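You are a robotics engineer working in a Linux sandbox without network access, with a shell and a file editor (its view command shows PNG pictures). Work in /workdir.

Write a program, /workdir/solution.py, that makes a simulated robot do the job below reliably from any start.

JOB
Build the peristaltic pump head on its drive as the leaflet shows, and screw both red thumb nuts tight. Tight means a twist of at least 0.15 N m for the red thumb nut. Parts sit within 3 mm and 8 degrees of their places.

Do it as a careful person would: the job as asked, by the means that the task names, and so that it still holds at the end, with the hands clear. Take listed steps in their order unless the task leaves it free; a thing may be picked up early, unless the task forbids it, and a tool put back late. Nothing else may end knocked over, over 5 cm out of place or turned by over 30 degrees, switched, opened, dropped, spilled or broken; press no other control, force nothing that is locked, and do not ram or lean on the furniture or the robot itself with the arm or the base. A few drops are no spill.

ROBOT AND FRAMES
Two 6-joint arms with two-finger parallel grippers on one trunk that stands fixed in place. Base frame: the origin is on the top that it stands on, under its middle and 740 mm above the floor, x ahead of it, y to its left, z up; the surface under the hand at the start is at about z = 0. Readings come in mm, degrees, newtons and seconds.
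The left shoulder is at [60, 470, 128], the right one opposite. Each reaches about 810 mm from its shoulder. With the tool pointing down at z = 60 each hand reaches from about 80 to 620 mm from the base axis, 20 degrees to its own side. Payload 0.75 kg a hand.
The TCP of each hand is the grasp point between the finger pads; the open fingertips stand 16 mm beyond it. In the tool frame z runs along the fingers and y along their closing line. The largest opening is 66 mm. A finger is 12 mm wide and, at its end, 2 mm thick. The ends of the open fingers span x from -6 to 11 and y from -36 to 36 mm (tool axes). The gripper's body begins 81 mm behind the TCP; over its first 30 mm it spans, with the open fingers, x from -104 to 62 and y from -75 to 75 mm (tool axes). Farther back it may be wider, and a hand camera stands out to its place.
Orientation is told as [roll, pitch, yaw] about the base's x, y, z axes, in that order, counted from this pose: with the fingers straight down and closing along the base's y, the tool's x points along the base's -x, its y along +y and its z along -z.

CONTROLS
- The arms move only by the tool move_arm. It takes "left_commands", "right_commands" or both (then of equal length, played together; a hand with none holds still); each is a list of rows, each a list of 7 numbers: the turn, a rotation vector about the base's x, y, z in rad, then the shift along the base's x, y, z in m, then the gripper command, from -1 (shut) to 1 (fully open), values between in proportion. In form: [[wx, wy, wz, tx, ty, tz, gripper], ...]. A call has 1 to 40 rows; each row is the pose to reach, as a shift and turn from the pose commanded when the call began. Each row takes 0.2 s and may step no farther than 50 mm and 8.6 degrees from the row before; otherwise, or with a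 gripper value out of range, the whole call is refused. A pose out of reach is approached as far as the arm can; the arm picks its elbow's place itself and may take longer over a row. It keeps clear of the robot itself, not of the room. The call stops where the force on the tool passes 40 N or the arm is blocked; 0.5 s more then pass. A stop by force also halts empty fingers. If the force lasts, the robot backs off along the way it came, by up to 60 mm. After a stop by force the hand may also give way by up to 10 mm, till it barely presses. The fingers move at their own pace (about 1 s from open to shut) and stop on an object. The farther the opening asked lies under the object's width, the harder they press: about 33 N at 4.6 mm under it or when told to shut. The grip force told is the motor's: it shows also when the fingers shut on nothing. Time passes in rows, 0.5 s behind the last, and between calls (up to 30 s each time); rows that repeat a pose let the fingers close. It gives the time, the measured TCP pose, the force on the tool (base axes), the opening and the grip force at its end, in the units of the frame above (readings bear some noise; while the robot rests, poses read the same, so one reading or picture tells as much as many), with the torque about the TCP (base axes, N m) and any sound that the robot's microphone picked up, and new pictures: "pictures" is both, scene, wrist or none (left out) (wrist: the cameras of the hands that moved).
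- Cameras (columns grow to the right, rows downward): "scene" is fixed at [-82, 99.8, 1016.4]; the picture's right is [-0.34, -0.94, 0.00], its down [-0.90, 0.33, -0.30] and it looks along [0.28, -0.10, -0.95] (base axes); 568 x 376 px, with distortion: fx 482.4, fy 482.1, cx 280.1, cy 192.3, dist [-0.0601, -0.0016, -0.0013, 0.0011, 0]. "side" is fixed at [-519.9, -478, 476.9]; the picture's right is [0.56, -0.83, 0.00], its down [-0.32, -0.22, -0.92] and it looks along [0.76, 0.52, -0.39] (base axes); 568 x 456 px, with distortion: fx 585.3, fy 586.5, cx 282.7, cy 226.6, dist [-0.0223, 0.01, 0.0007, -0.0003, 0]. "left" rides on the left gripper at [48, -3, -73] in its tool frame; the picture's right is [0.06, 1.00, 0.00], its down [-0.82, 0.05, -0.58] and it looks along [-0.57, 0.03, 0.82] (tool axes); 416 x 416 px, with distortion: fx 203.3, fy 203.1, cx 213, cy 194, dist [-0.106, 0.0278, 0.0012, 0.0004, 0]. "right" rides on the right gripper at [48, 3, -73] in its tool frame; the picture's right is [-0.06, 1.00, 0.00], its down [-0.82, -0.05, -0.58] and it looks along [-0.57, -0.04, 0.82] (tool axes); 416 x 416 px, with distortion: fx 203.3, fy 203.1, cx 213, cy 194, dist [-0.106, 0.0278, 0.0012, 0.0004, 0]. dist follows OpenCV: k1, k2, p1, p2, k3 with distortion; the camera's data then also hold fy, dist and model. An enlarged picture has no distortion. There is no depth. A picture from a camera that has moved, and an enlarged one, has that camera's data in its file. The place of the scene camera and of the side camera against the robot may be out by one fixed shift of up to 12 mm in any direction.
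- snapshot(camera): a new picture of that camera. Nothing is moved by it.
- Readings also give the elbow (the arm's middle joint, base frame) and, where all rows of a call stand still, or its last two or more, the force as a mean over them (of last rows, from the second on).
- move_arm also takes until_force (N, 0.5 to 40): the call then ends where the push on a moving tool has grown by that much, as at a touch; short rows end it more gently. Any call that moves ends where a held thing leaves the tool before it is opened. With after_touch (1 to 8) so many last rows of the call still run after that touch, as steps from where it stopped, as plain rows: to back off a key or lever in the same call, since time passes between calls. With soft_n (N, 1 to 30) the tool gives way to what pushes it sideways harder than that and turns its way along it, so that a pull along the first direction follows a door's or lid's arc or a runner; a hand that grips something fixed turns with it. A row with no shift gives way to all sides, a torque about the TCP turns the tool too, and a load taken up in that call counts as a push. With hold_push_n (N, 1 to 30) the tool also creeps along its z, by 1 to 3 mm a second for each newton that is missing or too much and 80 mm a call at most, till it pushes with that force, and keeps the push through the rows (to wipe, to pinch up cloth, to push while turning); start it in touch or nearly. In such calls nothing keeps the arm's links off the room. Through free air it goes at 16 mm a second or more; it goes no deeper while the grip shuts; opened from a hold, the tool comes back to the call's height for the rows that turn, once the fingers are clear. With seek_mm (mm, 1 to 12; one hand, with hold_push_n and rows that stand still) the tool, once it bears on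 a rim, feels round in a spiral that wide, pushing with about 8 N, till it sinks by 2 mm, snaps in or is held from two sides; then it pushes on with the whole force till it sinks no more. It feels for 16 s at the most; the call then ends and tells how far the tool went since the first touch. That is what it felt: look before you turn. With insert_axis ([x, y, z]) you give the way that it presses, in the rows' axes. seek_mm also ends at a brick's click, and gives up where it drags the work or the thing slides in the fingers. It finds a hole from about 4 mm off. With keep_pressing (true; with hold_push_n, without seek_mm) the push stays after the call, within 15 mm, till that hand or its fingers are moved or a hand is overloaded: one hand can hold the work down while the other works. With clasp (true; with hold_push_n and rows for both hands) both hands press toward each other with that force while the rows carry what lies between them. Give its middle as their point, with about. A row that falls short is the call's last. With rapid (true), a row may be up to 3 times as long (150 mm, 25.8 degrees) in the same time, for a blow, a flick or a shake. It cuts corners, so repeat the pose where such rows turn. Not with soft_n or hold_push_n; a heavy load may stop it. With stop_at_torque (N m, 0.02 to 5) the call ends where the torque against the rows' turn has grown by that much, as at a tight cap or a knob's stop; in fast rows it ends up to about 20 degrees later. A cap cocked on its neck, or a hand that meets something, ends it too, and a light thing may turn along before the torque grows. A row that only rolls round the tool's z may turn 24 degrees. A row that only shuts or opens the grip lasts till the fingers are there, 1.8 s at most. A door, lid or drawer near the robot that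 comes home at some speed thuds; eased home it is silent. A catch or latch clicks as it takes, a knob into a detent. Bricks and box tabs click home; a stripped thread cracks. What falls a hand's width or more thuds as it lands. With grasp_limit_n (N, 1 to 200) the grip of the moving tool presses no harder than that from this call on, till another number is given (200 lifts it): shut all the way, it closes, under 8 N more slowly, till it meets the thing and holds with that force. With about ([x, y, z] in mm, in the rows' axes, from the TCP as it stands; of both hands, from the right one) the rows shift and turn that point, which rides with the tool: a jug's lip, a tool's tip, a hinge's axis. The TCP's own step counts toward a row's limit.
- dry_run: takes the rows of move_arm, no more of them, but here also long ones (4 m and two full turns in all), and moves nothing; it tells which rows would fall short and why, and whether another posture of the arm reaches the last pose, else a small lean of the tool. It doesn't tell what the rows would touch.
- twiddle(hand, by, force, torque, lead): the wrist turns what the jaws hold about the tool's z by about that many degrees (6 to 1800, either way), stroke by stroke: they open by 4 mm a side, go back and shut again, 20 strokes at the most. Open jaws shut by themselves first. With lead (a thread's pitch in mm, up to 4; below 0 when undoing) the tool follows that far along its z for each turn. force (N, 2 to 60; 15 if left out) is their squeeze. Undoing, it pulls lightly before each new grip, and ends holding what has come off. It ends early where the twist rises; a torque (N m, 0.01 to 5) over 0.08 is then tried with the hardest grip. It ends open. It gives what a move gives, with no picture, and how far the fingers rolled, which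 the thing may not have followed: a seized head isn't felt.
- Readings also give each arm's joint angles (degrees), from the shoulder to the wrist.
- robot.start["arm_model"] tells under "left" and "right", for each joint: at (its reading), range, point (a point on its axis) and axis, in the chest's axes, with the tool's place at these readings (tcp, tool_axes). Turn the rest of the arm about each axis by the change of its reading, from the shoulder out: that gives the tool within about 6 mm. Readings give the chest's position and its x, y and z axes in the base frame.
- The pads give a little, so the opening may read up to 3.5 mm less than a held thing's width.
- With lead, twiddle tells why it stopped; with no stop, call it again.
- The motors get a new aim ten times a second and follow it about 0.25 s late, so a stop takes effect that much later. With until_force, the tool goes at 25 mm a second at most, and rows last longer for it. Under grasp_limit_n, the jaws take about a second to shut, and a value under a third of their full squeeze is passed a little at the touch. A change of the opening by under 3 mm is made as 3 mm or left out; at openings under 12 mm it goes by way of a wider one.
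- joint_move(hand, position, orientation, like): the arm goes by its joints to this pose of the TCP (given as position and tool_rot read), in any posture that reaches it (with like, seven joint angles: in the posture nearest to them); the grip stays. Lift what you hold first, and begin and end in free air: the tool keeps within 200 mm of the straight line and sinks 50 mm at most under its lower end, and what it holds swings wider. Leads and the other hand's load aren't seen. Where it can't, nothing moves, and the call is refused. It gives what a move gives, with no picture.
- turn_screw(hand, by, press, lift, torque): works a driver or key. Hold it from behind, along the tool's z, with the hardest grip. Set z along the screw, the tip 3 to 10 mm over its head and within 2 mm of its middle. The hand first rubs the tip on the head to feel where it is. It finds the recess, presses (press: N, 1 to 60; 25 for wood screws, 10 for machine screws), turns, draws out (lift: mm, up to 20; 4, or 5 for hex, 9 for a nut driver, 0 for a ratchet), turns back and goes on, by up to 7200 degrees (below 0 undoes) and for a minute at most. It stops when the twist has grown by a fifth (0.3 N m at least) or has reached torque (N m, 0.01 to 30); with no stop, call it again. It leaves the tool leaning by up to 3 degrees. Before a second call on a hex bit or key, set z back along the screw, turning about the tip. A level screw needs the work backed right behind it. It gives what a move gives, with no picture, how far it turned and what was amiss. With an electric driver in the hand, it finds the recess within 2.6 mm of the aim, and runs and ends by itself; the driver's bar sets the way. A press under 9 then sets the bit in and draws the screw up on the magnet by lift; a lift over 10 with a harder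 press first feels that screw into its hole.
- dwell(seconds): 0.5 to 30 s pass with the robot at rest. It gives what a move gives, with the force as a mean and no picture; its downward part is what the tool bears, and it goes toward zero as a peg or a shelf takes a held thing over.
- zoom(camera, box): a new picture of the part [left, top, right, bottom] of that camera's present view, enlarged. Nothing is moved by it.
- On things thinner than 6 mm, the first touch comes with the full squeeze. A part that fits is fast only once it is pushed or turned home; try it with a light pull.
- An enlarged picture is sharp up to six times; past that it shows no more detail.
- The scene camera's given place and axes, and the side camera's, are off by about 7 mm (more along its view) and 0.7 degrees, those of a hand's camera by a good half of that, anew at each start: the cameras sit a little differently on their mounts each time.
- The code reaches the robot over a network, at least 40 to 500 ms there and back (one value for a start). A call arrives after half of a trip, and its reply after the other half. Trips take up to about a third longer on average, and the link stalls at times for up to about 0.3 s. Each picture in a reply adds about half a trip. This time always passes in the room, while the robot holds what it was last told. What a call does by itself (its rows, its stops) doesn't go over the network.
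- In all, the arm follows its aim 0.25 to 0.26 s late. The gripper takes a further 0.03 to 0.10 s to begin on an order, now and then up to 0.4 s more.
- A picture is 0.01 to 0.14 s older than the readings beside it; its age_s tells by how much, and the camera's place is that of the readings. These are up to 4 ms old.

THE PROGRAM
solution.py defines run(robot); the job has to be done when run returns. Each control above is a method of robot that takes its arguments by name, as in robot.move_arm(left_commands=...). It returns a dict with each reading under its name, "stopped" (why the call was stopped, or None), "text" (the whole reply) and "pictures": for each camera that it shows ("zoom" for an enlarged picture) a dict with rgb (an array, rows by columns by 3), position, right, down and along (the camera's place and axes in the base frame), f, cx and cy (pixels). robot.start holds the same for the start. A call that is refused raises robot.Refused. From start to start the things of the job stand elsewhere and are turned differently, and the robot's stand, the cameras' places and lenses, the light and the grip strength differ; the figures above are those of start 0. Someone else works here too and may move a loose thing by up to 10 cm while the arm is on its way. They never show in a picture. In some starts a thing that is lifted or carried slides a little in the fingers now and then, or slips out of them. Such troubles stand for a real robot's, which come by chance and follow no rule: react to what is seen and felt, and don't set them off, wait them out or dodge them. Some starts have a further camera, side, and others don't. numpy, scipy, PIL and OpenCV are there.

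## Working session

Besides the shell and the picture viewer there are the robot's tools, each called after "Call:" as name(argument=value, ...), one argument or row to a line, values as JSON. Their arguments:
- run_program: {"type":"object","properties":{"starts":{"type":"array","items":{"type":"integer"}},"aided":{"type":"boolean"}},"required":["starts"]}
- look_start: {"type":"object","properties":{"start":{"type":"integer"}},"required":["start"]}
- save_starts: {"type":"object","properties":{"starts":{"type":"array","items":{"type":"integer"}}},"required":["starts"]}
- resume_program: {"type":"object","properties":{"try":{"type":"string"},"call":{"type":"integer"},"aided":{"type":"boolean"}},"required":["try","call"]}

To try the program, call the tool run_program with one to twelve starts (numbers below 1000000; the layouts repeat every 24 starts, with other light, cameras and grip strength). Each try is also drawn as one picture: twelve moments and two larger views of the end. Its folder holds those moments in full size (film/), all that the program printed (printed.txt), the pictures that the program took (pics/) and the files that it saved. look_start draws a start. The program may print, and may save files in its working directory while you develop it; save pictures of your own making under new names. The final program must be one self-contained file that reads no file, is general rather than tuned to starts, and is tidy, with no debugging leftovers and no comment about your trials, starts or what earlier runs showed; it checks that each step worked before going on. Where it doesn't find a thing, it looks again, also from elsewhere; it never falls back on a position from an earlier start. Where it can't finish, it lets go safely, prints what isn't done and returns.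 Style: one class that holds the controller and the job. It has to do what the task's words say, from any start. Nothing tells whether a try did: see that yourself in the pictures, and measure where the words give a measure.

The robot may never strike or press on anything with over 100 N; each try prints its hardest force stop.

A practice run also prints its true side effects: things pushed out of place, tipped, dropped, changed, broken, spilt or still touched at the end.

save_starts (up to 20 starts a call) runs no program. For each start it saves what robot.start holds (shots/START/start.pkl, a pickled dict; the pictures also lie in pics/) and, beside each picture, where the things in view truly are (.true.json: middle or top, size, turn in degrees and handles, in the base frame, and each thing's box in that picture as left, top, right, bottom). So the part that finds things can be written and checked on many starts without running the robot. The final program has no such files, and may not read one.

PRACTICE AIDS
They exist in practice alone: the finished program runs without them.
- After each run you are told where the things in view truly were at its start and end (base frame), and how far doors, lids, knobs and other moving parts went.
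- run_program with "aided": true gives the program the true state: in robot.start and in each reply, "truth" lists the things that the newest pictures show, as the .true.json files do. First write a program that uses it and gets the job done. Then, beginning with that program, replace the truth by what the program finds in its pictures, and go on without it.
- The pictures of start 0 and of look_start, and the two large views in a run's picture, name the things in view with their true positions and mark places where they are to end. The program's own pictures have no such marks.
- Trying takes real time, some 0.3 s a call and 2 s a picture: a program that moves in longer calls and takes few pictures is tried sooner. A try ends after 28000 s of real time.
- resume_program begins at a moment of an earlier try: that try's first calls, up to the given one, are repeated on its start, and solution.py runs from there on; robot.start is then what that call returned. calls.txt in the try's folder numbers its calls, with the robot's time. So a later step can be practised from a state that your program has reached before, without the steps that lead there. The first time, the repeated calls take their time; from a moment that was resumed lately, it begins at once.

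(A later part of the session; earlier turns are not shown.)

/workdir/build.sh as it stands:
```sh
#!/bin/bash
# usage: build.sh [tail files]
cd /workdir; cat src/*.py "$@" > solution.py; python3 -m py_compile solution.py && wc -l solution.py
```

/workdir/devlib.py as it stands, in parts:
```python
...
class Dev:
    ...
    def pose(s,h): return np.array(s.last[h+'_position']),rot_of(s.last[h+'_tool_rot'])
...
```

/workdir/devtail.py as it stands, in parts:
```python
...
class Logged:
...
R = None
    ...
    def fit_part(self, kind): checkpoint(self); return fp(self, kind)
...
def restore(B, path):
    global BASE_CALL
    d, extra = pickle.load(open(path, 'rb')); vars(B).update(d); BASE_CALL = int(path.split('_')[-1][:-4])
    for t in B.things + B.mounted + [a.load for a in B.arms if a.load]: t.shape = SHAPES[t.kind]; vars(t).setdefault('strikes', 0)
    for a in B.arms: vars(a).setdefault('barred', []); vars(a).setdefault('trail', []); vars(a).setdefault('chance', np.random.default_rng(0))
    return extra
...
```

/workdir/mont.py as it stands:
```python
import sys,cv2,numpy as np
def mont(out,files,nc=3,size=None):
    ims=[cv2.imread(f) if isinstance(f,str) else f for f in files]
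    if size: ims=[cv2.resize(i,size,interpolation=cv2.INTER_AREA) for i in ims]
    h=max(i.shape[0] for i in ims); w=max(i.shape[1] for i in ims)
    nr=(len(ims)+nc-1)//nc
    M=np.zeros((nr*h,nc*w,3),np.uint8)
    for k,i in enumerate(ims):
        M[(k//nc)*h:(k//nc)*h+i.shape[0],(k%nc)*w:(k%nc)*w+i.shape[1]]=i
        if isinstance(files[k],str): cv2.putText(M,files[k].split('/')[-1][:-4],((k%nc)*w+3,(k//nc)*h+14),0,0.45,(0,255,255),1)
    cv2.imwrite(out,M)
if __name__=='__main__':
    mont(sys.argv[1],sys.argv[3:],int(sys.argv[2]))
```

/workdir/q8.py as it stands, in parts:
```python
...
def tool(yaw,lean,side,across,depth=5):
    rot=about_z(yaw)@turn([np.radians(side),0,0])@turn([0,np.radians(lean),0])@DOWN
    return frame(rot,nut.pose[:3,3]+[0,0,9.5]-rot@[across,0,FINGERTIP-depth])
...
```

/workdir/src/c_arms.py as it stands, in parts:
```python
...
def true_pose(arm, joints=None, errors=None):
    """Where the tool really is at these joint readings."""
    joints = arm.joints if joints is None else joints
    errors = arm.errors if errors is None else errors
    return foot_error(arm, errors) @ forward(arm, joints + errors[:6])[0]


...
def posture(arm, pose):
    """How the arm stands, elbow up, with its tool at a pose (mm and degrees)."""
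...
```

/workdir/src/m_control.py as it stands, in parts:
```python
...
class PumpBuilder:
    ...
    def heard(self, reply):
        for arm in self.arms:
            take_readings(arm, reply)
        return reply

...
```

```bash
cd /workdir && for s in 427 403; do echo == $s; grep -n "take roller\[-\|back_out\|no free\|>plan\|>withdraw" runs/058_start$s/trace.txt | tail -22 | cut -c1-120; n=$(grep -n ">back_out" runs/058_start$s/trace.txt | tail -1 | cut -d: -f1); [ -n "$n" ] && sed -n "$((n-6)),$((n+8))p" runs/058_start$s/trace.txt | cut -c1-150; done; n=$(grep -n ">withdraw" runs/058_start427/trace.txt | cut -d: -f1); sed -n "$n,\$p" runs/058_start427/trace.txt | cut -c1-150
```

```text
== 427
96: 31    >plan L [150.7  47.2 190. ] 66.0 False
132: 34       >plan L [200. 360. 300.] 66.0 False
137: 36     >plan R [  10.3 -280.1   69.4] 33.0 False
163: 47    >plan R [137.4  44.8 158. ] 0.0 False
236: 69       >plan R [ 200. -360.  300.] 66.0 False
241: 71     >plan L [272.5  52.8  65.4] 28.0 False
268: 84    >plan L [136.6  23.7 134.1] 0.0 False
325:101     >plan L [ 17.8 111.3  60.9] 28.0 False
353:111    >plan L [162.2  48.7 133.8] 0.0 False
412:129       >plan L [200. 360. 300.] 66.0 False
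417:131     >plan R [249.6 -62.9  63.3] 28.0 False
446:146    >plan R [111.8  46.3 134.8] 0.0 False
501:163   >take roller[-59.6 -55.9  -1.2] .
505:163       >plan R [ 200. -360.  300.] 66.0 False
510:165     >plan L [-81.1 -43.2  58.7] 28.0 False
528:170   >take roller[-55.4 -57.3  -3.8] .
530:170     >plan L [-77.6 -45.9  56.2] 28.0 False
553:179    >plan L [134.1  70.3 134.2] 0.0 False
662:223      >plan L [200. 360. 300.] 66.0 False
667:225    >plan R [  87.7 -225.6   75.2] 66.0 False
693:238 >withdraw R True
704:242    >plan R [ 200. -360.  300.] 66.0 False
== 403
528:179       >plan R [ 200. -360.  300.] 66.0 False
533:181     >plan L [-82.3 -42.7  57.4] 28.0 False
534:181      >back_out L
535:181      <back_out False
536:181  PRINT no free way for the left hand 
543:181   >take roller[-60.5 -55.4  -2.4] .
545:181     >plan L [-82.3 -42.7  57.4] 28.0 False
563:186   >take roller[-55.6 -57.4  -3.1] .
565:186     >plan L [-77.6 -46.1  56.9] 28.0 False
583:190   >take roller[-55.4 -57.5  -3.2] .
585:190     >plan L [-77.4 -46.1  56.8] 28.0 False
603:194   >take roller[-55.3 -57.3  -3.2] .
605:194     >plan L [-77.3 -45.8  56.9] 28.0 False
623:198   >take roller[-55.6 -57.   -3.3] .
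625:198     >plan L [-77.5 -45.7  56.8] 28.0 False
643:202   >take roller[-55.1 -57.5  -3.1] .
645:202     >plan L [-77.1 -46.1  56.9] 28.0 False
670:213    >plan L [135.2  69.8 134.5] 0.0 False
822:287      >plan L [200. 360. 300.] 66.0 False
827:289    >plan R [ 110.3 -206.9   74. ] 66.0 False
855:304 >withdraw R True
866:308    >plan R [ 200. -360.  300.] 66.0 False
179       >plan R [ 200. -360.  300.] 66.0 False
179       <plan [22]
179       >may_go R [20]
180       <may_go True
181       mv 22 went [  87.7 -401.8  165.6] off [-0.4  1.5  2.6 -0.1 -0.1 -0.3] F [ 1.   2.4 -2.1] w 65.8 j-6 M-0.01 
181     >plan L [-82.3 -42.7  57.4] 28.0 False
181      >back_out L
181      <back_out False
181  PRINT no free way for the left hand 

181  >fetch roller [[0.0 [136.1  66.6  75.2]]]
181   >find roller
181   <find roller[-60.5 -55.4  -2.4]
181   >way_for roller[-60.5 -55.4  -2.4] [[0.0 [136.1  66.6  75.2]]]
181   <way_for .
238 >withdraw R True
238  >press_on R [  99.1 -219.8   12.4] 10
239   mv 13 went [  0.3   1.2 -28.4] off [ 0.3  1.2 20.4  0.4 -0.3  0.4] F [1.  2.1 2.7] w 56.5 j64 M0.10 10 w 10 (right hand): the force on the tool 
240   mv 6 went [-0.  0.  0.] off [ 0.3  1.2 20.4  0.4 -0.1  0.3] F [ 0.  -1.5  2.2] w 56.5 j64 M0.01 10 w 3 (right hand): the force on the tool chang
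240  <press_on 20.4
240  >let_go R 44.8
241   mv 1 went [ 0.1 -0.1 -0. ] off [ 0.1 -0.1 -0.   0.   0.   0. ] F [-1.6  1.5  1. ] w 66.1 j64 M-0.01 
242   mv 5 went [-0.8 -2.5 41.9] off [-0.8 -2.5 -2.9 -0.5  0.1  0.2] F [ 0.8 -0.1 -5.1] w 66.1 j59 M0.11 
242  <let_go plate[  99.5 -218.4   16.5]
242  >park R
242   >travel R [ 200. -360.  300.] 66.0
242    >plan R [ 200. -360.  300.] 66.0 False
242    <plan [8]
242    >may_go R [7]
243    <may_go True
244    mv 8 went [ 101.3 -138.   226.7] off [-0.1  0.8  1.5  0.1 -0.3  0.4] F [-2.7 -1.6 -5.2] w 66.1 j-7 M0.00 
244 cpu 86
```

```bash
cd /workdir && sed -n '668,822p' runs/058_start403/trace.txt | grep -v "fit drive\|check_load\|check_base\| mv 1 \|>settle\|fit rotor" | cut -c1-165 | head -90; ls runs/058_start427 | grep ckpt | tr '\n' ' '; cat > /tmp/t_force.py <<'E'
RESUME = True
_hc, _route, _n = hold_cost, route, []
def hold_cost(arm, part, pose, tool, opening, things, putting=False):
    if part.kind == 'roller' and not putting and pose[0, 3] < -30:
        arm.barred.clear()
        if not (arm.name == 'left' and -104 < posture(arm, tool).roll < -90 and tool[2, 2] < -0.8): return np.inf
    return _hc(arm, part, pose, tool, opening, things, putting)
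def route(arm, *a):
    if arm.load and true_pose(arm)[0, 3] < -30 and not _n:
        _n.append(1); return None
    return _route(arm, *a)
def dev(B):
    import builtins, glob
    restore(B, '/workdir/runs/058_start427/ckpt_163.pkl'); B.heard(R.start)
    B.fit_part('roller'); builtins.print('roller on')
E
./build.sh devtail.py /tmp/t_force.py
```

```text
213  >mount L rotor[136.3  45.7  69.1] [[  0. -21.   6.]]
213   >travel L [135.2  69.8 134.5] None
213    >plan L [135.2  69.8 134.5] 0.0 False
213    <plan [49]
213    >may_go L [46]
214    <may_go True
216    mv 49 went [194.7 126.2  87.8] off [ 1.9 -1.3  1.6 -0.2 -0.2 -0.1] F [-0.7 -0.5  2.7] w 14.8 j-6 M0.04 
216   >line_up L rotor[136.3  45.7  69.1] [  0. -21.   6.] 30.0
217     fit held roller 0.95/73 at [ 8.  -0.  17.8] yaw 29.6 tilt 146.0 d [ 0.1 -0.  -0.1  0.   0.3 -0.2] err [0.23 0.18 0.4  0.91 0.52 1.7 ] 0.0s
220     mv 2 went [  0.2   1.2 -11.4] off [ 0.6 -1.1 -0.1  0.   0.1  0.2] F [ 0.7 -1.5  3.2] w 14.8 j-8 M0.05 
222     fit held roller 0.95/73 at [ 8.1 -0.  17.8] yaw 29.4 tilt 146.1 d [ 0.  -0.  -0.1  0.  -0.  -0.1] err [0.22 0.17 0.4  0.91 0.51 1.68] 0.0s
224   <line_up [137.   70.8  94.4]
224   >insert L [137.   70.8  94.4]
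224    >press_on L [137.   70.8 114.4] 18
225     mv 3 went [ 0.2 -1.5 -3.3] off [ 0.4 -1.5  5.9 -0.5 -0.1 -0.1] F [-0.9  1.8  2.4] w 14.6 j-9 M-0.07 18 w 4 (left hand): the force on the tool changed by as m
226     mv 2 went [-0.5  0.2 -0.4] off [-0.1 -1.3  5.5 -0.5 -0.2  0.2] F [-0.7  5.  13.4] w 14.6 j-10 M0.02 18 
227     mv 2 went [-0.2 -0.1 -0.7] off [-0.3 -1.4  4.9 -0.6 -0.1  0. ] F [-2.1  8.4 15.7] w 14.8 j-10 M0.01 18 
228     mv 2 went [ 0.   0.2 -0.2] off [-0.3 -1.2  4.7 -0.6 -0.2 -0.1] F [-2.2  7.4 17.8] w 14.8 j-9 M0.04 18 
228    <press_on 4.7
228   <insert False
229   mv 2 went [0.1 3.5 1.8] off [-0.2  2.3 -7.6  1.2  0.4 -0.3] F [-1.1 -0.2 -5. ] w 14.8 j-7 M-0.08 
229   >line_up L rotor[138.8  46.8  69.2] [  0. -21.   6.] 30.0
230     fit held roller 0.95/74 at [ 8.7 -0.  16.7] yaw 29.4 tilt 141.6 d [ 0.6 -0.  -1.   0.   4.5 -0.1] err [0.22 0.16 0.38 0.93 0.54 1.61] 0.0s
236     fit held roller 0.96/75 at [ 8.8 -0.  16.7] yaw 29.5 tilt 141.3 d [ 0.1  0.  -0.  -0.   0.3  0.1] err [0.22 0.17 0.38 0.94 0.52 1.57] 0.0s
238   <line_up [136.7  71.5  93.4]
238   >insert L [136.7  71.5  93.4]
238    >press_on L [136.7  71.5 113.4] 18
239     mv 3 went [ 1.   0.2 -4.1] off [ 0.5 -0.3  5.5 -0.5  0.   0.1] F [-1.4  2.5  1.8] w 14.8 j-13 M-0.04 18 w 4 (left hand): the force on the tool changed by as 
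240     mv 2 went [-0.3 -0.1 -0.2] off [ 0.1 -0.3  5.4 -0.5 -0.   0.3] F [-1.3  8.5 15. ] w 14.8 j-14 M0.07 18 
241     mv 2 went [-0.1 -0.1 -0.2] off [ 0.1 -0.4  5.2 -0.5 -0.2 -0.1] F [-4.  14.3 14.3] w 14.8 j-13 M-0.05 18 
242     mv 2 went [ 0.2 -0.1 -0.2] off [ 0.3 -0.5  5.  -0.7 -0.2 -0. ] F [-3.4 11.7 18.3] w 14.8 j-14 M0.06 18 
242    <press_on 5.0
242   <insert False
243   mv 2 went [-0.9  2.   0.4] off [-0.6  1.5 -8.6  1.   0.1 -0.2] F [ 0.4  0.6 -4.9] w 14.8 j-11 M-0.05 
243   >line_up L rotor[138.9  47.1  68.8] [  0. -21.   6.] 30.0
244     fit held roller 0.92/70 at [ 9.2 -0.1 15.9] yaw 29.6 tilt 138.7 d [ 0.4 -0.1 -0.8  0.   2.6  0. ] err [0.22 0.17 0.38 0.95 0.5  1.57] 0.0s
253     fit held roller 0.96/73 at [ 9.2 -0.1 16. ] yaw 29.0 tilt 138.5 d [ 0.  -0.   0.1  0.1  0.3 -0.5] err [0.23 0.17 0.39 0.95 0.52 1.55] 0.0s
257   <line_up [137.6  71.   93.1]
257   >insert L [137.6  71.   93.1]
257    >press_on L [137.6  71.  113.1] 18
258     mv 3 went [-0.  -1.3 -3.8] off [ 0.1 -1.8  6.8 -0.9 -0.3 -0. ] F [ 0.3  3.2 12. ] w 14.8 j-21 M0.04 18 
259     mv 2 went [-0.1  0.  -0.3] off [ 0.1 -1.7  6.5 -1.  -0.2 -0.4] F [-1.6  7.3 15.3] w 14.8 j-19 M-0.03 18 
260     mv 2 went [ 0.  -0.1 -0. ] off [ 0.1 -1.8  6.5 -1.  -0.   0. ] F [-1.3  6.9 16. ] w 14.8 j-20 M-0.05 18 
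261     mv 2 went [-0.1 -0.2 -0. ] off [ 0.  -2.1  6.5 -1.  -0.3  0.1] F [-0.5  9.1 20.1] w 14.8 j-22 M0.01 18 
261    <press_on 6.5
261   <insert False
262   mv 2 went [-0.7  3.8 -1.7] off [-0.7  1.7 -9.2  1.   0.5  0. ] F [-0.5  0.1 -1.9] w 14.8 j-16 M-0.04 
262   >line_up L rotor[139.5  46.4  69. ] [  0. -21.   6.] 30.0
263     fit held roller 0.88/68 at [ 9.3 -0.1 15.8] yaw 28.0 tilt 138.1 d [ 0.1 -0.  -0.2  0.1  0.3 -0.7] err [0.22 0.16 0.38 0.95 0.53 1.48] 0.0s
272     fit held roller 0.95/73 at [ 9.3 -0.2 15.8] yaw 27.0 tilt 138.1 d [ 0.  -0.1  0.   0.1 -0.  -0.7] err [0.23 0.16 0.39 0.95 0.57 1.43] 0.0s
278   <line_up [136.4  71.7  92.3]
278   >insert L [136.4  71.7  92.3]
278    >press_on L [136.4  71.7 112.3] 18
279     mv 3 went [ 0.1  0.4 -5.3] off [ 0.3  0.3  5.7 -0.7 -0.1  0.1] F [-1.   4.8  3.3] w 14.8 j-26 M-0.06 18 w 4 (left hand): the force on the tool changed by as 
280     mv 2 went [-1.1 -0.1 -7.9] off [-0.8  0.2 -2.1  0.3 -0.1 -0.4] F [-0.1  2.6  0.3] w 14.8 j-26 M0.03 18 
280    <press_on -2.1
280    >press_on L [136.4  71.7  91.3] 18
281     mv 5 went [  1.2  -0.  -16.8] off [ 0.4  0.2  2.  -0.2  0.3  0.3] F [-4.7  8.7 10.7] w 14.8 j-37 M0.09 18 
284    <press_on 1.9
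284   <insert True
284   >let_go L 45.0
286    mv 5 went [-2.6  0.6 39.8] off [-2.6  0.6 -5.2  0.5 -0.3 -0.8] F [-0.5 -0.5 -5.1] w 27.8 j-18 M-0.06 
286   <let_go roller[138.1  68.3  75.3]
286  >inspect L roller[138.1  68.3  75.3] rotor[139.   47.4  68.4] [[  0. -21.   6.]]
286   >seated L roller[138.1  68.3  75.3] [138.   68.3  74.4] 26.0
287    fit roller 0.95/96 at [137.1  68.1  75.5] yaw -42.6 tilt 0.9 d [-0.9 -0.3  1.1  0.1  0.   0. ] err [0.11 0.27 0.25 0.37 0.31 3.  ] 0.0s
287    fit roller 0.43/45 at [137.   68.5  78.1] yaw -42.6 tilt 1.0 d [-1.   0.1 -1.3  0.5  0.1  0. ] err [0.19 0.53 0.43 1.06 0.55 3.  ] 0.0s
287    fit roller 0.42/49 at [136.9  68.4  85.2] yaw -42.6 tilt 1.6 d [-1.1  0.1  0.8  0.6 -0.6  0. ] err [0.24 0.7  0.41 0.76 0.58 3.  ] 0.0s
287    fit roller 0.34/40 at [138.6  68.3  89.8] yaw -42.6 tilt 0.4 d [ 0.6  0.   0.4 -0.5  1.  -0. ] err [0.35 1.   0.52 0.86 0.72 3.  ] 0.0s
287    fit roller 0.47/41 at [136.8  68.1  93.4] yaw -42.6 tilt 0.4 d [-1.2 -0.3 -1.  -0.1  1.3  0. ] err [0.27 0.74 0.64 1.36 0.84 3.  ] 0.0s
287    fit roller 0.24/10 at [138.9  68.6  99.6] yaw -42.6 tilt 0.8 d [ 0.9  0.3  0.2 -0.   0.1 -0. ] err [0.45 1.39 1.03 1.98 1.71 3.  ] 0.0s
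287    fit roller 0.37/13 at [138.8  68.7 104.9] yaw -42.6 tilt 0.6 d [ 0.8  0.4  0.5 -0.1  0.3 -0. ] err [0.43 1.45 0.98 1.96 1.79 3.  ] 0.0s
287   <seated True
287  <inspect True
287  >accept roller[137.1  68.1  75.5]
287 >fetch plate [[0.0 [138.6  47.3  94.1]]]
287  >find plate
287  <find plate[  97.3 -216.7   14.3]
287  >way_for plate[  97.3 -216.7   14.3] [[0.0 [138.6  47.3  94.1]]]
287  <way_for .
287  >take plate[  97.3 -216.7   14.3] .
287   >travel R [ 110.3 -206.9   74. ] 66.0
287    >park L
287     >travel L [200. 360. 300.] 66.0
287      >plan L [200. 360. 300.] 66.0 False
ckpt_101.pkl ckpt_129.pkl ckpt_163.pkl ckpt_34.pkl ckpt_69.pkl 2156 solution.py
```

Call:
resume_program(
  try="058_start427",
  call=163,
)

```text
start 427: the program ran to its end; ended at 456 s after 138 calls; force stops 0; side effects: none; picture: runs/059_start427/film.png
truly, at the start (base frame, mm): pump drive middle [147.0, 50.0, 58.0], turned -86.0 degrees; rotor middle [12.0, -282.0, 16.0], turned 24.0 degrees; rotor plate middle [98.0, -215.0, 22.0], turned -94.0 degrees; roller middle [-61.0, -57.0, 10.0], turned 7.0 degrees; roller middle [268.0, 58.0, 10.0], turned 86.0 degrees; roller middle [247.0, -62.0, 10.0], turned 127.0 degrees; roller middle [28.0, 100.0, 10.0], turned 80.0 degrees; tube cassette middle [181.0, 297.0, 13.0], turned -72.0 degrees; red thumb nut middle [207.0, 187.0, 7.0], turned 31.0 degrees; red thumb nut middle [-18.0, 127.0, 7.0], turned 154.0 degrees; pump head leaflet middle [430.0, 112.0, 133.0], turned -80.0 degrees; rotor rest middle [101.0, -172.0, 9.0], turned -94.0 degrees
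truly, at the end (base frame, mm): pump drive middle [147.0, 49.0, 58.0], turned -86.0 degrees; rotor middle [133.0, 48.0, 85.0], turned -88.0 degrees; rotor plate middle [98.0, -215.0, 22.0], turned -94.0 degrees; roller middle [132.0, 70.0, 85.0], turned 121.0 degrees; roller middle [134.0, 28.0, 85.0], turned 15.0 degrees; roller middle [112.0, 48.0, 85.0], turned -129.0 degrees; roller middle [154.0, 49.0, 85.0], turned -55.0 degrees; tube cassette middle [181.0, 297.0, 13.0], turned -72.0 degrees; red thumb nut middle [207.0, 187.0, 7.0], turned 31.0 degrees; red thumb nut middle [-18.0, 127.0, 7.0], turned 154.0 degrees; rotor rest middle [101.0, -172.0, 9.0], turned -94.0 degrees; pump head leaflet middle [430.0, 112.0, 133.0], turned -80.0 degrees
roller on
```

```bash
cd /workdir && f=runs/059_start427/trace.txt; n=$(grep -n ">back_out" $f | tail -1 | cut -d: -f1); sed -n "$((n-6)),$((n+9))p" $f | cut -c1-150; echo ...; tail -n +$((n+10)) $f | grep "insert\|set_down\|take \|PRINT\|fit held\|seated\|press_on [0-9-]" | cut -c1-130
```

```text
 19    mv 3 went [ 0.2 -1.  30. ] off [-1.2 -2.1  0.5  0.   0.3 -0.1] F [-0.3 -0.1 -3.4] w 14.8 j-88 M-0.10 
 19    >check_load L
 20     fit held roller 0.94/74 at [ 8.   0.  20.2] yaw 30.2 tilt 146.4 d [-0.2  0.  -0.   0.   3.7 -0.2] err [0.21 0.15 0.35 0.91 0.5  1.71] 0.0s
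 20  >mount L rotor[136.   46.   68.7] [[-21.   0.   6.]]
 20   >travel L [134.1  71.4 136. ] None
 20    >plan L [134.1  71.4 136. ] 0.0 False
 20     >back_out L
 21      mv 18 went [-125.2   37.    78.7] off [ 0.2  0.3  1.1 -0.1  0.3 -0. ] F [ 0.9 -0.1 -4.2] w 14.8 j-80 M-0.02 
 21     <back_out True
 21    <plan [32]
 21    >may_go L [30]
 22    <may_go True
 24    mv 32 went [317.   91.4  11.4] off [-1.2 -1.2  2.3 -0.1  0.2 -0.1] F [-1.7  1.5  0.1] w 14.8 j21 M0.01 
 24   >line_up L rotor[136.   46.   68.7] [-21.   0.   6.] 30.0
 24    >check_load L
 25     fit held roller 0.96/77 at [ 8.1  0.1 20.2] yaw 30.1 tilt 146.2 d [ 0.1  0.  -0.   0.   0.2 -0.1] err [0.22 0.15 0.36 0.91 0.51 1.65] 0.0s
...
 30     fit held roller 0.96/77 at [ 8.2  0.  20.1] yaw 30.0 tilt 146.1 d [ 0.1 -0.  -0.1  0.   0.1 -0.1] err [0.2  0.14 0.35 0.91
 35   >insert L [136.2  71.5  96.6]
 39    <press_on 5.3
 39   <insert False
 41     fit held roller 0.94/74 at [ 8.4 -0.  19.9] yaw 29.9 tilt 144.8 d [ 0.2 -0.  -0.3  0.   1.3 -0.1] err [0.21 0.14 0.35 0.92
 50     fit held roller 0.96/77 at [ 8.5 -0.  19.8] yaw 29.8 tilt 144.7 d [ 0.  -0.  -0.1  0.   0.1 -0. ] err [0.21 0.15 0.35 0.92
 58   >insert L [136.   71.5  95.8]
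 62    <press_on 4.9
 62   <insert False
 64     fit held roller 0.96/70 at [ 9.3 -0.  18.7] yaw 30.3 tilt 140.2 d [ 0.8  0.  -1.1 -0.   4.5  0.3] err [0.21 0.15 0.35 0.94
 73     fit held roller 0.99/72 at [ 9.4 -0.  18.6] yaw 30.2 tilt 139.9 d [ 0.1 -0.  -0.1  0.   0.3 -0.1] err [0.21 0.15 0.35 0.94
 76   >insert L [136.3  71.9  95.1]
 78    <press_on 5.9
 78   <insert False
 80     fit held roller 0.90/64 at [10.  -0.3 17.8] yaw 31.1 tilt 138.5 d [ 0.6 -0.2 -0.9 -0.1  1.4  0.7] err [0.23 0.19 0.38 0.95
 88     fit held roller 0.85/61 at [ 9.9 -0.2 17.8] yaw 30.7 tilt 138.5 d [-0.   0.   0.   0.   0.1 -0.2] err [0.25 0.21 0.41 0.95
 90   >insert L [137.1  71.6  94.8]
 94    <press_on 5.8
 94   <insert False
 95   >set_down L [[0.0 [134.4  66.9  74.7]]]
 99     fit held roller 0.96/69 at [ 9.6  0.1 18.4] yaw 30.1 tilt 137.5 d [-0.3  0.3  0.6  0.1  0.9 -0.5] err [0.2  0.14 0.32 0.94
103    <press_on 11.8
105   >take roller[ 15.4 200.9  -0.2] .
113    <press_on 1.1
116     fit held roller 0.90/74 at [ 1.5  0.2 21.6] yaw -19.2 tilt 179.3 d [-0.3  0.1 -0.4 -0.6 -0.1  0. ] err [0.22 0.15 0.43 0.5
119     fit held roller 0.93/76 at [ 1.5  0.2 21.9] yaw -36.5 tilt 179.1 d [ 0.   0.   0.2 -0.2  0.2  0. ] err [0.23 0.13 0.44 0.4
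124     fit held roller 0.95/78 at [ 1.6  0.2 21.5] yaw -12.8 tilt 179.0 d [ 0.1  0.  -0.3 -0.1 -0.2  0. ] err [0.21 0.13 0.4  0.4
131   >insert L [136.5  66.4  96.4]
132    <press_on 0.6
135    <press_on 1.1
135   <insert True
137   >seated L roller[136.5  67.8  75. ] [136.2  67.8  74.9] 26.0
138   <seated True
```

```bash
cd /workdir && ./build.sh && cp solution.py backup/solution_clean_ctx13b.py && md5sum solution.py && grep -c '^class ' solution.py && awk 'length>120' solution.py | wc -l && grep -n 'open(\|pickle\|RESUME' solution.py; tail -26 solution.py
```

```text
2036 solution.py
bc04cbc82fe4d435b0976e2e7e36b238  solution.py
1
0
        """Put down what the hand still holds, at a free place or right below it, and take the hand away."""
        if arm.load and on_the_spot:
            height = lowest(arm.load.shape, true_pose(arm) @ arm.load.in_tool)
            self.press_on(arm, raised(true_pose(arm), -height - 4), 10)
            self.let_go(arm, height)
        elif arm.load:
            self.set_down(arm)
        if not arm.load:
            self.park(arm)

    def work(self):
        """Do the job; whatever ends it, leave the hands empty and clear."""
        try:
            self.build()
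        except Exception as trouble:
            print("Gave up: %s. Not done: %s." % (trouble, ", ".join(ORDER[self.done:])))
        for attempt in range(4):
            try:
                if self.at_work:
                    self.withdraw(self.at_work, attempt > 1)
            except Exception as trouble:
                print(trouble)


def run(robot):
    PumpBuilder(robot).work()
```

Call:
run_program(
  starts=[427,451,432,433,434,435,436,437,438,439,440,441],
)

```text
start 427: the program ran to its end; ended at 668 s after 525 calls; force stops 0; side effects: none; picture: runs/060_start427/film.png
truly, at the start (base frame, mm): pump drive middle [147.0, 50.0, 58.0], turned -86.0 degrees; rotor middle [12.0, -282.0, 16.0], turned 24.0 degrees; rotor plate middle [98.0, -215.0, 22.0], turned -94.0 degrees; roller middle [-61.0, -57.0, 10.0], turned 7.0 degrees; roller middle [268.0, 58.0, 10.0], turned 86.0 degrees; roller middle [247.0, -62.0, 10.0], turned 127.0 degrees; roller middle [28.0, 100.0, 10.0], turned 80.0 degrees; tube cassette middle [181.0, 297.0, 13.0], turned -72.0 degrees; red thumb nut middle [207.0, 187.0, 7.0], turned 31.0 degrees; red thumb nut middle [-18.0, 127.0, 7.0], turned 154.0 degrees; pump head leaflet middle [430.0, 112.0, 133.0], turned -80.0 degrees; rotor rest middle [101.0, -172.0, 9.0], turned -94.0 degrees
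truly, at the end (base frame, mm): pump drive middle [147.0, 51.0, 58.0], turned -85.0 degrees; rotor middle [133.0, 49.0, 85.0], turned -89.0 degrees; rotor plate middle [133.0, 50.0, 99.0], turned 1.0 degrees; roller middle [154.0, 50.0, 85.0], turned -171.0 degrees; roller middle [113.0, 49.0, 85.0], turned 74.0 degrees; roller middle [133.0, 70.0, 85.0], turned 111.0 degrees; roller middle [134.0, 29.0, 85.0], turned -127.0 degrees; tube cassette middle [146.0, 51.0, 79.0], turned -85.0 degrees; red thumb nut middle [133.0, 49.0, 110.0], turned -13.0 degrees; red thumb nut middle [197.0, 55.0, 99.0], turned -32.0 degrees; rotor rest middle [101.0, -172.0, 9.0], turned -94.0 degrees; pump head leaflet middle [430.0, 112.0, 133.0], turned -80.0 degrees

start 451: the program ran to its end; ended at 805 s after 544 calls; force stops 0; side effects: none; picture: runs/060_start451/film.png
truly, at the start (base frame, mm): pump drive middle [147.0, 50.0, 58.0], turned -86.0 degrees; rotor middle [12.0, -282.0, 16.0], turned 24.0 degrees; rotor plate middle [98.0, -215.0, 22.0], turned -94.0 degrees; roller middle [-61.0, -57.0, 10.0], turned 7.0 degrees; roller middle [268.0, 58.0, 10.0], turned 86.0 degrees; roller middle [247.0, -62.0, 10.0], turned 127.0 degrees; roller middle [28.0, 100.0, 10.0], turned 80.0 degrees; tube cassette middle [181.0, 297.0, 13.0], turned -72.0 degrees; red thumb nut middle [207.0, 187.0, 7.0], turned 31.0 degrees; red thumb nut middle [-18.0, 127.0, 7.0], turned 154.0 degrees; pump head leaflet middle [430.0, 112.0, 133.0], turned -80.0 degrees; rotor rest middle [101.0, -172.0, 9.0], turned -94.0 degrees
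truly, at the end (base frame, mm): pump drive middle [147.0, 50.0, 58.0], turned -86.0 degrees; rotor middle [133.0, 49.0, 85.0], turned -89.0 degrees; rotor plate middle [133.0, 49.0, 99.0], turned -179.0 degrees; roller middle [133.0, 70.0, 85.0], turned -81.0 degrees; roller middle [133.0, 28.0, 85.0], turned 12.0 degrees; roller middle [112.0, 49.0, 85.0], turned -66.0 degrees; roller middle [154.0, 49.0, 85.0], turned -37.0 degrees; tube cassette middle [146.0, 50.0, 79.0], turned -86.0 degrees; red thumb nut middle [133.0, 49.0, 110.0], turned -25.0 degrees; red thumb nut middle [197.0, 54.0, 99.0], turned -79.0 degrees; rotor rest middle [101.0, -172.0, 9.0], turned -94.0 degrees; pump head leaflet middle [430.0, 112.0, 133.0], turned -80.0 degrees
no free way for the left hand

start 432: the program ran to its end; ended at 673 s after 454 calls; force stops 0; side effects: none; picture: runs/060_start432/film.png
truly, at the start (base frame, mm): pump drive middle [170.0, 34.0, 58.0], turned 133.0 degrees; rotor middle [100.0, -216.0, 16.0], turned -48.0 degrees; rotor plate middle [183.0, -220.0, 22.0], turned -82.0 degrees; roller middle [9.0, -228.0, 10.0], turned 84.0 degrees; roller middle [322.0, -139.0, 10.0], turned -126.0 degrees; roller middle [207.0, -308.0, 10.0], turned 178.0 degrees; roller middle [26.0, -78.0, 10.0], turned 92.0 degrees; tube cassette middle [273.0, 300.0, 13.0], turned -115.0 degrees; red thumb nut middle [10.0, 186.0, 7.0], turned 55.0 degrees; red thumb nut middle [252.0, 199.0, 7.0], turned -87.0 degrees; pump head leaflet middle [491.0, 84.0, 133.0], turned -96.0 degrees; rotor rest middle [177.0, -176.0, 9.0], turned -82.0 degrees
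truly, at the end (base frame, mm): pump drive middle [168.0, 34.0, 58.0], turned 132.0 degrees; rotor middle [179.0, 44.0, 85.0], turned 132.0 degrees; rotor plate middle [178.0, 44.0, 99.0], turned -48.0 degrees; roller middle [194.0, 58.0, 85.0], turned 20.0 degrees; roller middle [163.0, 30.0, 85.0], turned -54.0 degrees; roller middle [164.0, 60.0, 85.0], turned -95.0 degrees; roller middle [193.0, 29.0, 85.0], turned 88.0 degrees; tube cassette middle [168.0, 35.0, 79.0], turned 132.0 degrees; red thumb nut middle [179.0, 44.0, 110.0], turned 149.0 degrees; red thumb nut middle [131.0, 1.0, 99.0], turned -57.0 degrees; rotor rest middle [177.0, -176.0, 9.0], turned -82.0 degrees

start 433: the program ran to its end; ended at 712 s after 539 calls; force stops 0; side effects: none; picture: runs/060_start433/film.png
truly, at the start (base frame, mm): pump drive middle [247.0, -5.0, 58.0], turned 26.0 degrees; rotor middle [215.0, -365.0, 16.0], turned -124.0 degrees; rotor plate middle [202.0, -268.0, 22.0], turned -90.0 degrees; roller middle [90.0, -323.0, 10.0], turned 140.0 degrees; roller middle [283.0, -145.0, 10.0], turned -154.0 degrees; roller middle [116.0, -174.0, 10.0], turned -144.0 degrees; roller middle [94.0, 42.0, 10.0], turned 89.0 degrees; tube cassette middle [259.0, 295.0, 13.0], turned 41.0 degrees; red thumb nut middle [181.0, 175.0, 7.0], turned 104.0 degrees; red thumb nut middle [28.0, 210.0, 7.0], turned -43.0 degrees; pump head leaflet middle [505.0, 72.0, 133.0], turned -90.0 degrees; rotor rest middle [201.0, -224.0, 9.0], turned -90.0 degrees
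truly, at the end (base frame, mm): pump drive middle [246.0, -5.0, 58.0], turned 26.0 degrees; rotor middle [253.0, -17.0, 85.0], turned -64.0 degrees; rotor plate middle [253.0, -17.0, 99.0], turned -154.0 degrees; roller middle [244.0, 2.0, 85.0], turned 178.0 degrees; roller middle [262.0, -36.0, 85.0], turned -69.0 degrees; roller middle [271.0, -8.0, 85.0], turned -147.0 degrees; roller middle [234.0, -26.0, 85.0], turned 73.0 degrees; tube cassette middle [247.0, -6.0, 79.0], turned 26.0 degrees; red thumb nut middle [225.0, 40.0, 99.0], turned 101.0 degrees; red thumb nut middle [253.0, -18.0, 110.0], turned -119.0 degrees; rotor rest middle [201.0, -224.0, 9.0], turned -90.0 degrees

start 434: the program ran to its end; ended at 748 s after 465 calls; force stops 0; side effects: none; picture: runs/060_start434/film.png
truly, at the start (base frame, mm): pump drive middle [149.0, -66.0, 58.0], turned 94.0 degrees; rotor middle [2.0, 128.0, 16.0], turned 111.0 degrees; rotor plate middle [236.0, 230.0, 22.0], turned 93.0 degrees; roller middle [280.0, -106.0, 10.0], turned -178.0 degrees; roller middle [127.0, 71.0, 10.0], turned 13.0 degrees; roller middle [86.0, 260.0, 10.0], turned 160.0 degrees; roller middle [198.0, 354.0, 10.0], turned -91.0 degrees; tube cassette middle [30.0, -284.0, 13.0], turned 116.0 degrees; red thumb nut middle [319.0, -154.0, 7.0], turned -72.0 degrees; red thumb nut middle [210.0, -340.0, 7.0], turned 115.0 degrees; rotor rest middle [238.0, 186.0, 9.0], turned 93.0 degrees
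truly, at the end (base frame, mm): pump drive middle [149.0, -66.0, 58.0], turned 94.0 degrees; rotor middle [164.0, -66.0, 85.0], turned 4.0 degrees; rotor plate middle [164.0, -66.0, 99.0], turned -176.0 degrees; roller middle [185.0, -64.0, 85.0], turned 156.0 degrees; roller middle [143.0, -67.0, 85.0], turned -161.0 degrees; roller middle [162.0, -45.0, 85.0], turned 178.0 degrees; roller middle [165.0, -87.0, 85.0], turned -12.0 degrees; tube cassette middle [150.0, -66.0, 79.0], turned 93.0 degrees; red thumb nut middle [99.0, -70.0, 99.0], turned 129.0 degrees; red thumb nut middle [163.0, -66.0, 110.0], turned 134.0 degrees; rotor rest middle [238.0, 186.0, 9.0], turned 93.0 degrees

start 435: the program ran to its end; ended at 809 s after 553 calls; force stops 0; side effects: none; picture: runs/060_start435/film.png
truly, at the start (base frame, mm): pump drive middle [190.0, -8.0, 58.0], turned -91.0 degrees; rotor middle [-39.0, -278.0, 16.0], turned -98.0 degrees; rotor plate middle [204.0, -237.0, 22.0], turned -105.0 degrees; roller middle [-82.0, -62.0, 10.0], turned 116.0 degrees; roller middle [119.0, -237.0, 10.0], turned -113.0 degrees; roller middle [16.0, -77.0, 10.0], turned 163.0 degrees; roller middle [98.0, -279.0, 10.0], turned -123.0 degrees; tube cassette middle [147.0, 216.0, 13.0], turned 133.0 degrees; red thumb nut middle [78.0, -2.0, 7.0], turned -156.0 degrees; red thumb nut middle [-54.0, 141.0, 7.0], turned 25.0 degrees; rotor rest middle [215.0, -195.0, 9.0], turned -105.0 degrees; pump head leaflet middle [451.0, -56.0, 133.0], turned -86.0 degrees
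truly, at the end (base frame, mm): pump drive middle [191.0, -7.0, 58.0], turned -90.0 degrees; rotor middle [177.0, -7.0, 85.0], turned -88.0 degrees; rotor plate middle [177.0, -7.0, 99.0], turned -88.0 degrees; roller middle [178.0, -28.0, 85.0], turned -152.0 degrees; roller middle [156.0, -8.0, 85.0], turned -82.0 degrees; roller middle [176.0, 14.0, 85.0], turned -151.0 degrees; tube cassette middle [190.0, -7.0, 79.0], turned -89.0 degrees; red thumb nut middle [177.0, -7.0, 110.0], turned -65.0 degrees; red thumb nut middle [241.0, -7.0, 99.0], turned -145.0 degrees; rotor rest middle [215.0, -195.0, 9.0], turned -105.0 degrees; pump head leaflet middle [451.0, -56.0, 133.0], turned -86.0 degrees

start 436: the program ran to its end; ended at 974 s after 581 calls; force stops 0; side effects: none; picture: runs/060_start436/film.png
truly, at the start (base frame, mm): pump drive middle [276.0, 93.0, 58.0], turned 1.0 degrees; rotor middle [122.0, -23.0, 24.0], turned -95.0 degrees; rotor plate middle [285.0, -185.0, 22.0], turned -69.0 degrees; roller middle [65.0, -89.0, 10.0], turned 81.0 degrees; roller middle [74.0, -284.0, 10.0], turned 18.0 degrees; roller middle [49.0, -230.0, 10.0], turned -175.0 degrees; roller middle [216.0, -317.0, 10.0], turned 16.0 degrees; tube cassette middle [53.0, 228.0, 13.0], turned 22.0 degrees; red thumb nut middle [158.0, 194.0, 7.0], turned 145.0 degrees; red thumb nut middle [153.0, -18.0, 7.0], turned -81.0 degrees; pump head leaflet middle [476.0, -40.0, 133.0], turned -89.0 degrees; rotor rest middle [269.0, -144.0, 9.0], turned -69.0 degrees
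truly, at the end (base frame, mm): pump drive middle [276.0, 93.0, 58.0], turned 1.0 degrees; rotor middle [276.0, 79.0, 85.0], turned -90.0 degrees; rotor plate middle [277.0, 79.0, 99.0], turned -90.0 degrees; roller middle [277.0, 58.0, 85.0], turned -175.0 degrees; roller middle [276.0, 100.0, 85.0], turned 49.0 degrees; roller middle [256.0, 79.0, 85.0], turned -68.0 degrees; roller middle [297.0, 79.0, 85.0], turned 22.0 degrees; tube cassette middle [276.0, 93.0, 79.0], turned 2.0 degrees; red thumb nut middle [275.0, 143.0, 99.0], turned 108.0 degrees; red thumb nut middle [276.0, 79.0, 110.0], turned 10.0 degrees; rotor rest middle [269.0, -144.0, 9.0], turned -69.0 degrees

start 437: the program ran to its end; ended at 676 s after 469 calls; force stops 0; side effects: none; picture: runs/060_start437/film.png
truly, at the start (base frame, mm): pump drive middle [196.0, 77.0, 58.0], turned 177.0 degrees; rotor middle [1.0, -192.0, 16.0], turned 23.0 degrees; rotor plate middle [287.0, -247.0, 22.0], turned -85.0 degrees; roller middle [-20.0, 192.0, 10.0], turned 155.0 degrees; roller middle [71.0, 173.0, 10.0], turned -21.0 degrees; roller middle [188.0, -277.0, 10.0], turned -111.0 degrees; roller middle [268.0, -54.0, 10.0], turned -142.0 degrees; tube cassette middle [134.0, 273.0, 13.0], turned 16.0 degrees; red thumb nut middle [-2.0, 337.0, 7.0], turned -153.0 degrees; red thumb nut middle [6.0, 142.0, 7.0], turned 68.0 degrees; rotor rest middle [283.0, -204.0, 9.0], turned -85.0 degrees; pump head leaflet middle [497.0, 19.0, 133.0], turned -92.0 degrees
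truly, at the end (base frame, mm): pump drive middle [196.0, 77.0, 58.0], turned 177.0 degrees; rotor middle [197.0, 91.0, 85.0], turned 88.0 degrees; rotor plate middle [197.0, 91.0, 99.0], turned -92.0 degrees; roller middle [198.0, 112.0, 85.0], turned -163.0 degrees; roller middle [176.0, 92.0, 85.0], turned 53.0 degrees; roller middle [196.0, 70.0, 85.0], turned -69.0 degrees; roller middle [218.0, 90.0, 85.0], turned 39.0 degrees; tube cassette middle [196.0, 77.0, 79.0], turned 177.0 degrees; red thumb nut middle [197.0, 91.0, 110.0], turned 174.0 degrees; red thumb nut middle [193.0, 27.0, 99.0], turned -20.0 degrees; rotor rest middle [283.0, -204.0, 9.0], turned -85.0 degrees

start 438: the program ran to its end; ended at 682 s after 517 calls; force stops 2, the hardest at 42 N; side effects: none; picture: runs/060_start438/film.png
truly, at the start (base frame, mm): pump drive middle [267.0, 118.0, 58.0], turned -4.0 degrees; rotor middle [15.0, -217.0, 16.0], turned -6.0 degrees; rotor plate middle [163.0, -254.0, 22.0], turned -93.0 degrees; roller middle [119.0, -15.0, 10.0], turned -84.0 degrees; roller middle [112.0, 145.0, 10.0], turned 178.0 degrees; roller middle [239.0, -95.0, 10.0], turned -169.0 degrees; roller middle [284.0, -31.0, 10.0], turned 40.0 degrees; tube cassette middle [133.0, 308.0, 13.0], turned 73.0 degrees; red thumb nut middle [20.0, 308.0, 7.0], turned -103.0 degrees; red thumb nut middle [53.0, 166.0, 7.0], turned -110.0 degrees; pump head leaflet middle [464.0, 8.0, 133.0], turned -90.0 degrees; rotor rest middle [165.0, -210.0, 9.0], turned -93.0 degrees
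truly, at the end (base frame, mm): pump drive middle [267.0, 117.0, 58.0], turned -5.0 degrees; rotor middle [266.0, 103.0, 85.0], turned -5.0 degrees; rotor plate middle [266.0, 103.0, 99.0], turned 85.0 degrees; roller middle [287.0, 101.0, 85.0], turned -44.0 degrees; roller middle [264.0, 82.0, 85.0], turned 113.0 degrees; roller middle [246.0, 105.0, 85.0], turned -70.0 degrees; roller middle [268.0, 123.0, 85.0], turned 109.0 degrees; tube cassette middle [267.0, 116.0, 79.0], turned -5.0 degrees; red thumb nut middle [266.0, 103.0, 110.0], turned 132.0 degrees; red thumb nut middle [272.0, 167.0, 99.0], turned -173.0 degrees; rotor rest middle [165.0, -210.0, 9.0], turned -93.0 degrees

start 439: the program ran to its end; ended at 762 s after 500 calls; force stops 0; side effects: none; picture: runs/060_start439/film.png
truly, at the start (base frame, mm): pump drive middle [194.0, 60.0, 58.0], turned -90.0 degrees; rotor middle [36.0, -147.0, 16.0], turned -16.0 degrees; rotor plate middle [200.0, -210.0, 22.0], turned -88.0 degrees; roller middle [131.0, -48.0, 10.0], turned 167.0 degrees; roller middle [117.0, -291.0, 10.0], turned 79.0 degrees; roller middle [285.0, -80.0, 10.0], turned -177.0 degrees; roller middle [253.0, -290.0, 10.0], turned -171.0 degrees; tube cassette middle [164.0, 275.0, 13.0], turned -136.0 degrees; red thumb nut middle [53.0, 310.0, 7.0], turned 111.0 degrees; red thumb nut middle [126.0, -85.0, 7.0], turned 79.0 degrees; rotor rest middle [198.0, -166.0, 9.0], turned -88.0 degrees; pump head leaflet middle [442.0, -37.0, 133.0], turned -89.0 degrees
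truly, at the end (base frame, mm): pump drive middle [196.0, 64.0, 58.0], turned -87.0 degrees; rotor middle [182.0, 63.0, 85.0], turned -89.0 degrees; rotor plate middle [182.0, 64.0, 99.0], turned -89.0 degrees; roller middle [182.0, 84.0, 85.0], turned 167.0 degrees; roller middle [203.0, 64.0, 85.0], turned -22.0 degrees; roller middle [183.0, 43.0, 85.0], turned 154.0 degrees; roller middle [161.0, 63.0, 85.0], turned -34.0 degrees; tube cassette middle [196.0, 64.0, 79.0], turned -87.0 degrees; red thumb nut middle [182.0, 63.0, 110.0], turned 68.0 degrees; red thumb nut middle [246.0, 66.0, 99.0], turned 104.0 degrees; rotor rest middle [198.0, -166.0, 9.0], turned -88.0 degrees

start 440: the program ran to its end; ended at 934 s after 477 calls; force stops 0; side effects: none; picture: runs/060_start440/film.png
truly, at the start (base frame, mm): pump drive middle [225.0, 49.0, 58.0], turned -9.0 degrees; rotor middle [129.0, -98.0, 25.0], turned 28.0 degrees; rotor plate middle [183.0, -194.0, 22.0], turned -84.0 degrees; roller middle [37.0, -108.0, 10.0], turned 14.0 degrees; roller middle [326.0, -281.0, 10.0], turned 90.0 degrees; roller middle [97.0, -318.0, 10.0], turned 171.0 degrees; roller middle [277.0, -243.0, 10.0], turned -168.0 degrees; tube cassette middle [105.0, 238.0, 13.0], turned -174.0 degrees; red thumb nut middle [20.0, 141.0, 7.0], turned 86.0 degrees; red thumb nut middle [191.0, 229.0, 7.0], turned -144.0 degrees; pump head leaflet middle [425.0, 42.0, 133.0], turned -90.0 degrees; rotor rest middle [178.0, -151.0, 9.0], turned -84.0 degrees
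truly, at the end (base frame, mm): pump drive middle [225.0, 49.0, 58.0], turned -9.0 degrees; rotor middle [223.0, 35.0, 85.0], turned -100.0 degrees; rotor plate middle [223.0, 36.0, 99.0], turned -100.0 degrees; roller middle [219.0, 14.0, 85.0], turned 19.0 degrees; roller middle [243.0, 32.0, 85.0], turned 49.0 degrees; roller middle [226.0, 56.0, 85.0], turned 10.0 degrees; roller middle [202.0, 39.0, 85.0], turned -12.0 degrees; tube cassette middle [225.0, 49.0, 79.0], turned -9.0 degrees; red thumb nut middle [223.0, 35.0, 110.0], turned 45.0 degrees; red thumb nut middle [232.0, 98.0, 99.0], turned 149.0 degrees; rotor rest middle [178.0, -151.0, 9.0], turned -84.0 degrees; pump head leaflet middle [425.0, 42.0, 133.0], turned -90.0 degrees

start 441: the program ran to its end; ended at 900 s after 544 calls; force stops 0; side effects: none; picture: runs/060_start441/film.png
truly, at the start (base frame, mm): pump drive middle [214.0, 60.0, 58.0], turned 124.0 degrees; rotor middle [190.0, -161.0, 16.0], turned -4.0 degrees; rotor plate middle [274.0, -227.0, 22.0], turned -84.0 degrees; roller middle [92.0, -249.0, 10.0], turned 167.0 degrees; roller middle [238.0, -331.0, 10.0], turned -111.0 degrees; roller middle [85.0, -179.0, 10.0], turned -103.0 degrees; roller middle [131.0, -122.0, 10.0], turned -155.0 degrees; tube cassette middle [120.0, 270.0, 13.0], turned -82.0 degrees; red thumb nut middle [231.0, 291.0, 7.0], turned -58.0 degrees; red thumb nut middle [-9.0, 160.0, 7.0], turned 116.0 degrees; pump head leaflet middle [453.0, 100.0, 133.0], turned -85.0 degrees; rotor rest middle [269.0, -183.0, 9.0], turned -84.0 degrees
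truly, at the end (base frame, mm): pump drive middle [214.0, 60.0, 58.0], turned 124.0 degrees; rotor middle [226.0, 68.0, 85.0], turned -56.0 degrees; rotor plate middle [226.0, 68.0, 99.0], turned -56.0 degrees; roller middle [243.0, 80.0, 85.0], turned -114.0 degrees; roller middle [214.0, 85.0, 85.0], turned 116.0 degrees; roller middle [209.0, 56.0, 85.0], turned -149.0 degrees; tube cassette middle [215.0, 60.0, 79.0], turned 125.0 degrees; red thumb nut middle [173.0, 32.0, 99.0], turned 164.0 degrees; red thumb nut middle [226.0, 68.0, 110.0], turned 180.0 degrees; rotor rest middle [269.0, -183.0, 9.0], turned -84.0 degrees; pump head leaflet middle [453.0, 100.0, 133.0], turned -85.0 degrees
```

```bash
cd /workdir; for d in runs/060_start*; do echo "== $d: $(cat $d/printed.txt | head -10 | tr '\n' '|')"; done; awk 'NF>4' runs/060_start438/calls.txt | head; ls runs/060_start438/film; ls runs/060_start438/pics | grep png | tr '\n' ' ' | sed 's/_zoom.png//g'; python3 - <<'E'
import glob,cv2,numpy as np
from mont import mont
fs=sorted(glob.glob('runs/060_start438/pics/*_zoom.png'))
mont('/tmp/m.png',fs[8:],12,(128,128))
E
```

```text
== runs/060_start427: 
== runs/060_start432: 
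== runs/060_start433: 
== runs/060_start434: 
== runs/060_start435: 
== runs/060_start436: 
== runs/060_start437: 
== runs/060_start438: 
== runs/060_start439: 
== runs/060_start440: 
== runs/060_start441: 
== runs/060_start451: no free way for the left hand|
00_0s.png
01_28s.png
02_63s.png
03_105s.png
04_131s.png
05_167s.png
06_216s.png
07_268s.png
08_338s.png
09_468s.png
10_577s.png
11_682s.png
000_left.png 000_right.png 000_scene.png 000_side.png 008 009_right.png 013_right.png 014 017 021 027 028_left.png 031_left.png 032 036 040 047 048_right.png 058 062 075 076_left.png 086 089 090 093 094 102 106 107_left.png 115 119 120 121 123 124 125 134 138 139_left.png 145 149 150 151 154 155 156 161 165 166_left.png 173 176 177 178 180 181 182 188 191 192_left.png 200 203 204 205 209 210 211 217 223 224_right.png 232 237 238 239 242 243 244 257 263 264_left.png 279 282 283 285 286 294 295 298 299 324 325 328 329 350 354 355_left.png 363 366 367 369 370 375 380 382 389 397 404 412 420 441 463 464 467 468_left.png 474 478 479 481 482 488 492 494 501 509 517 524 532 542 560 561 
```

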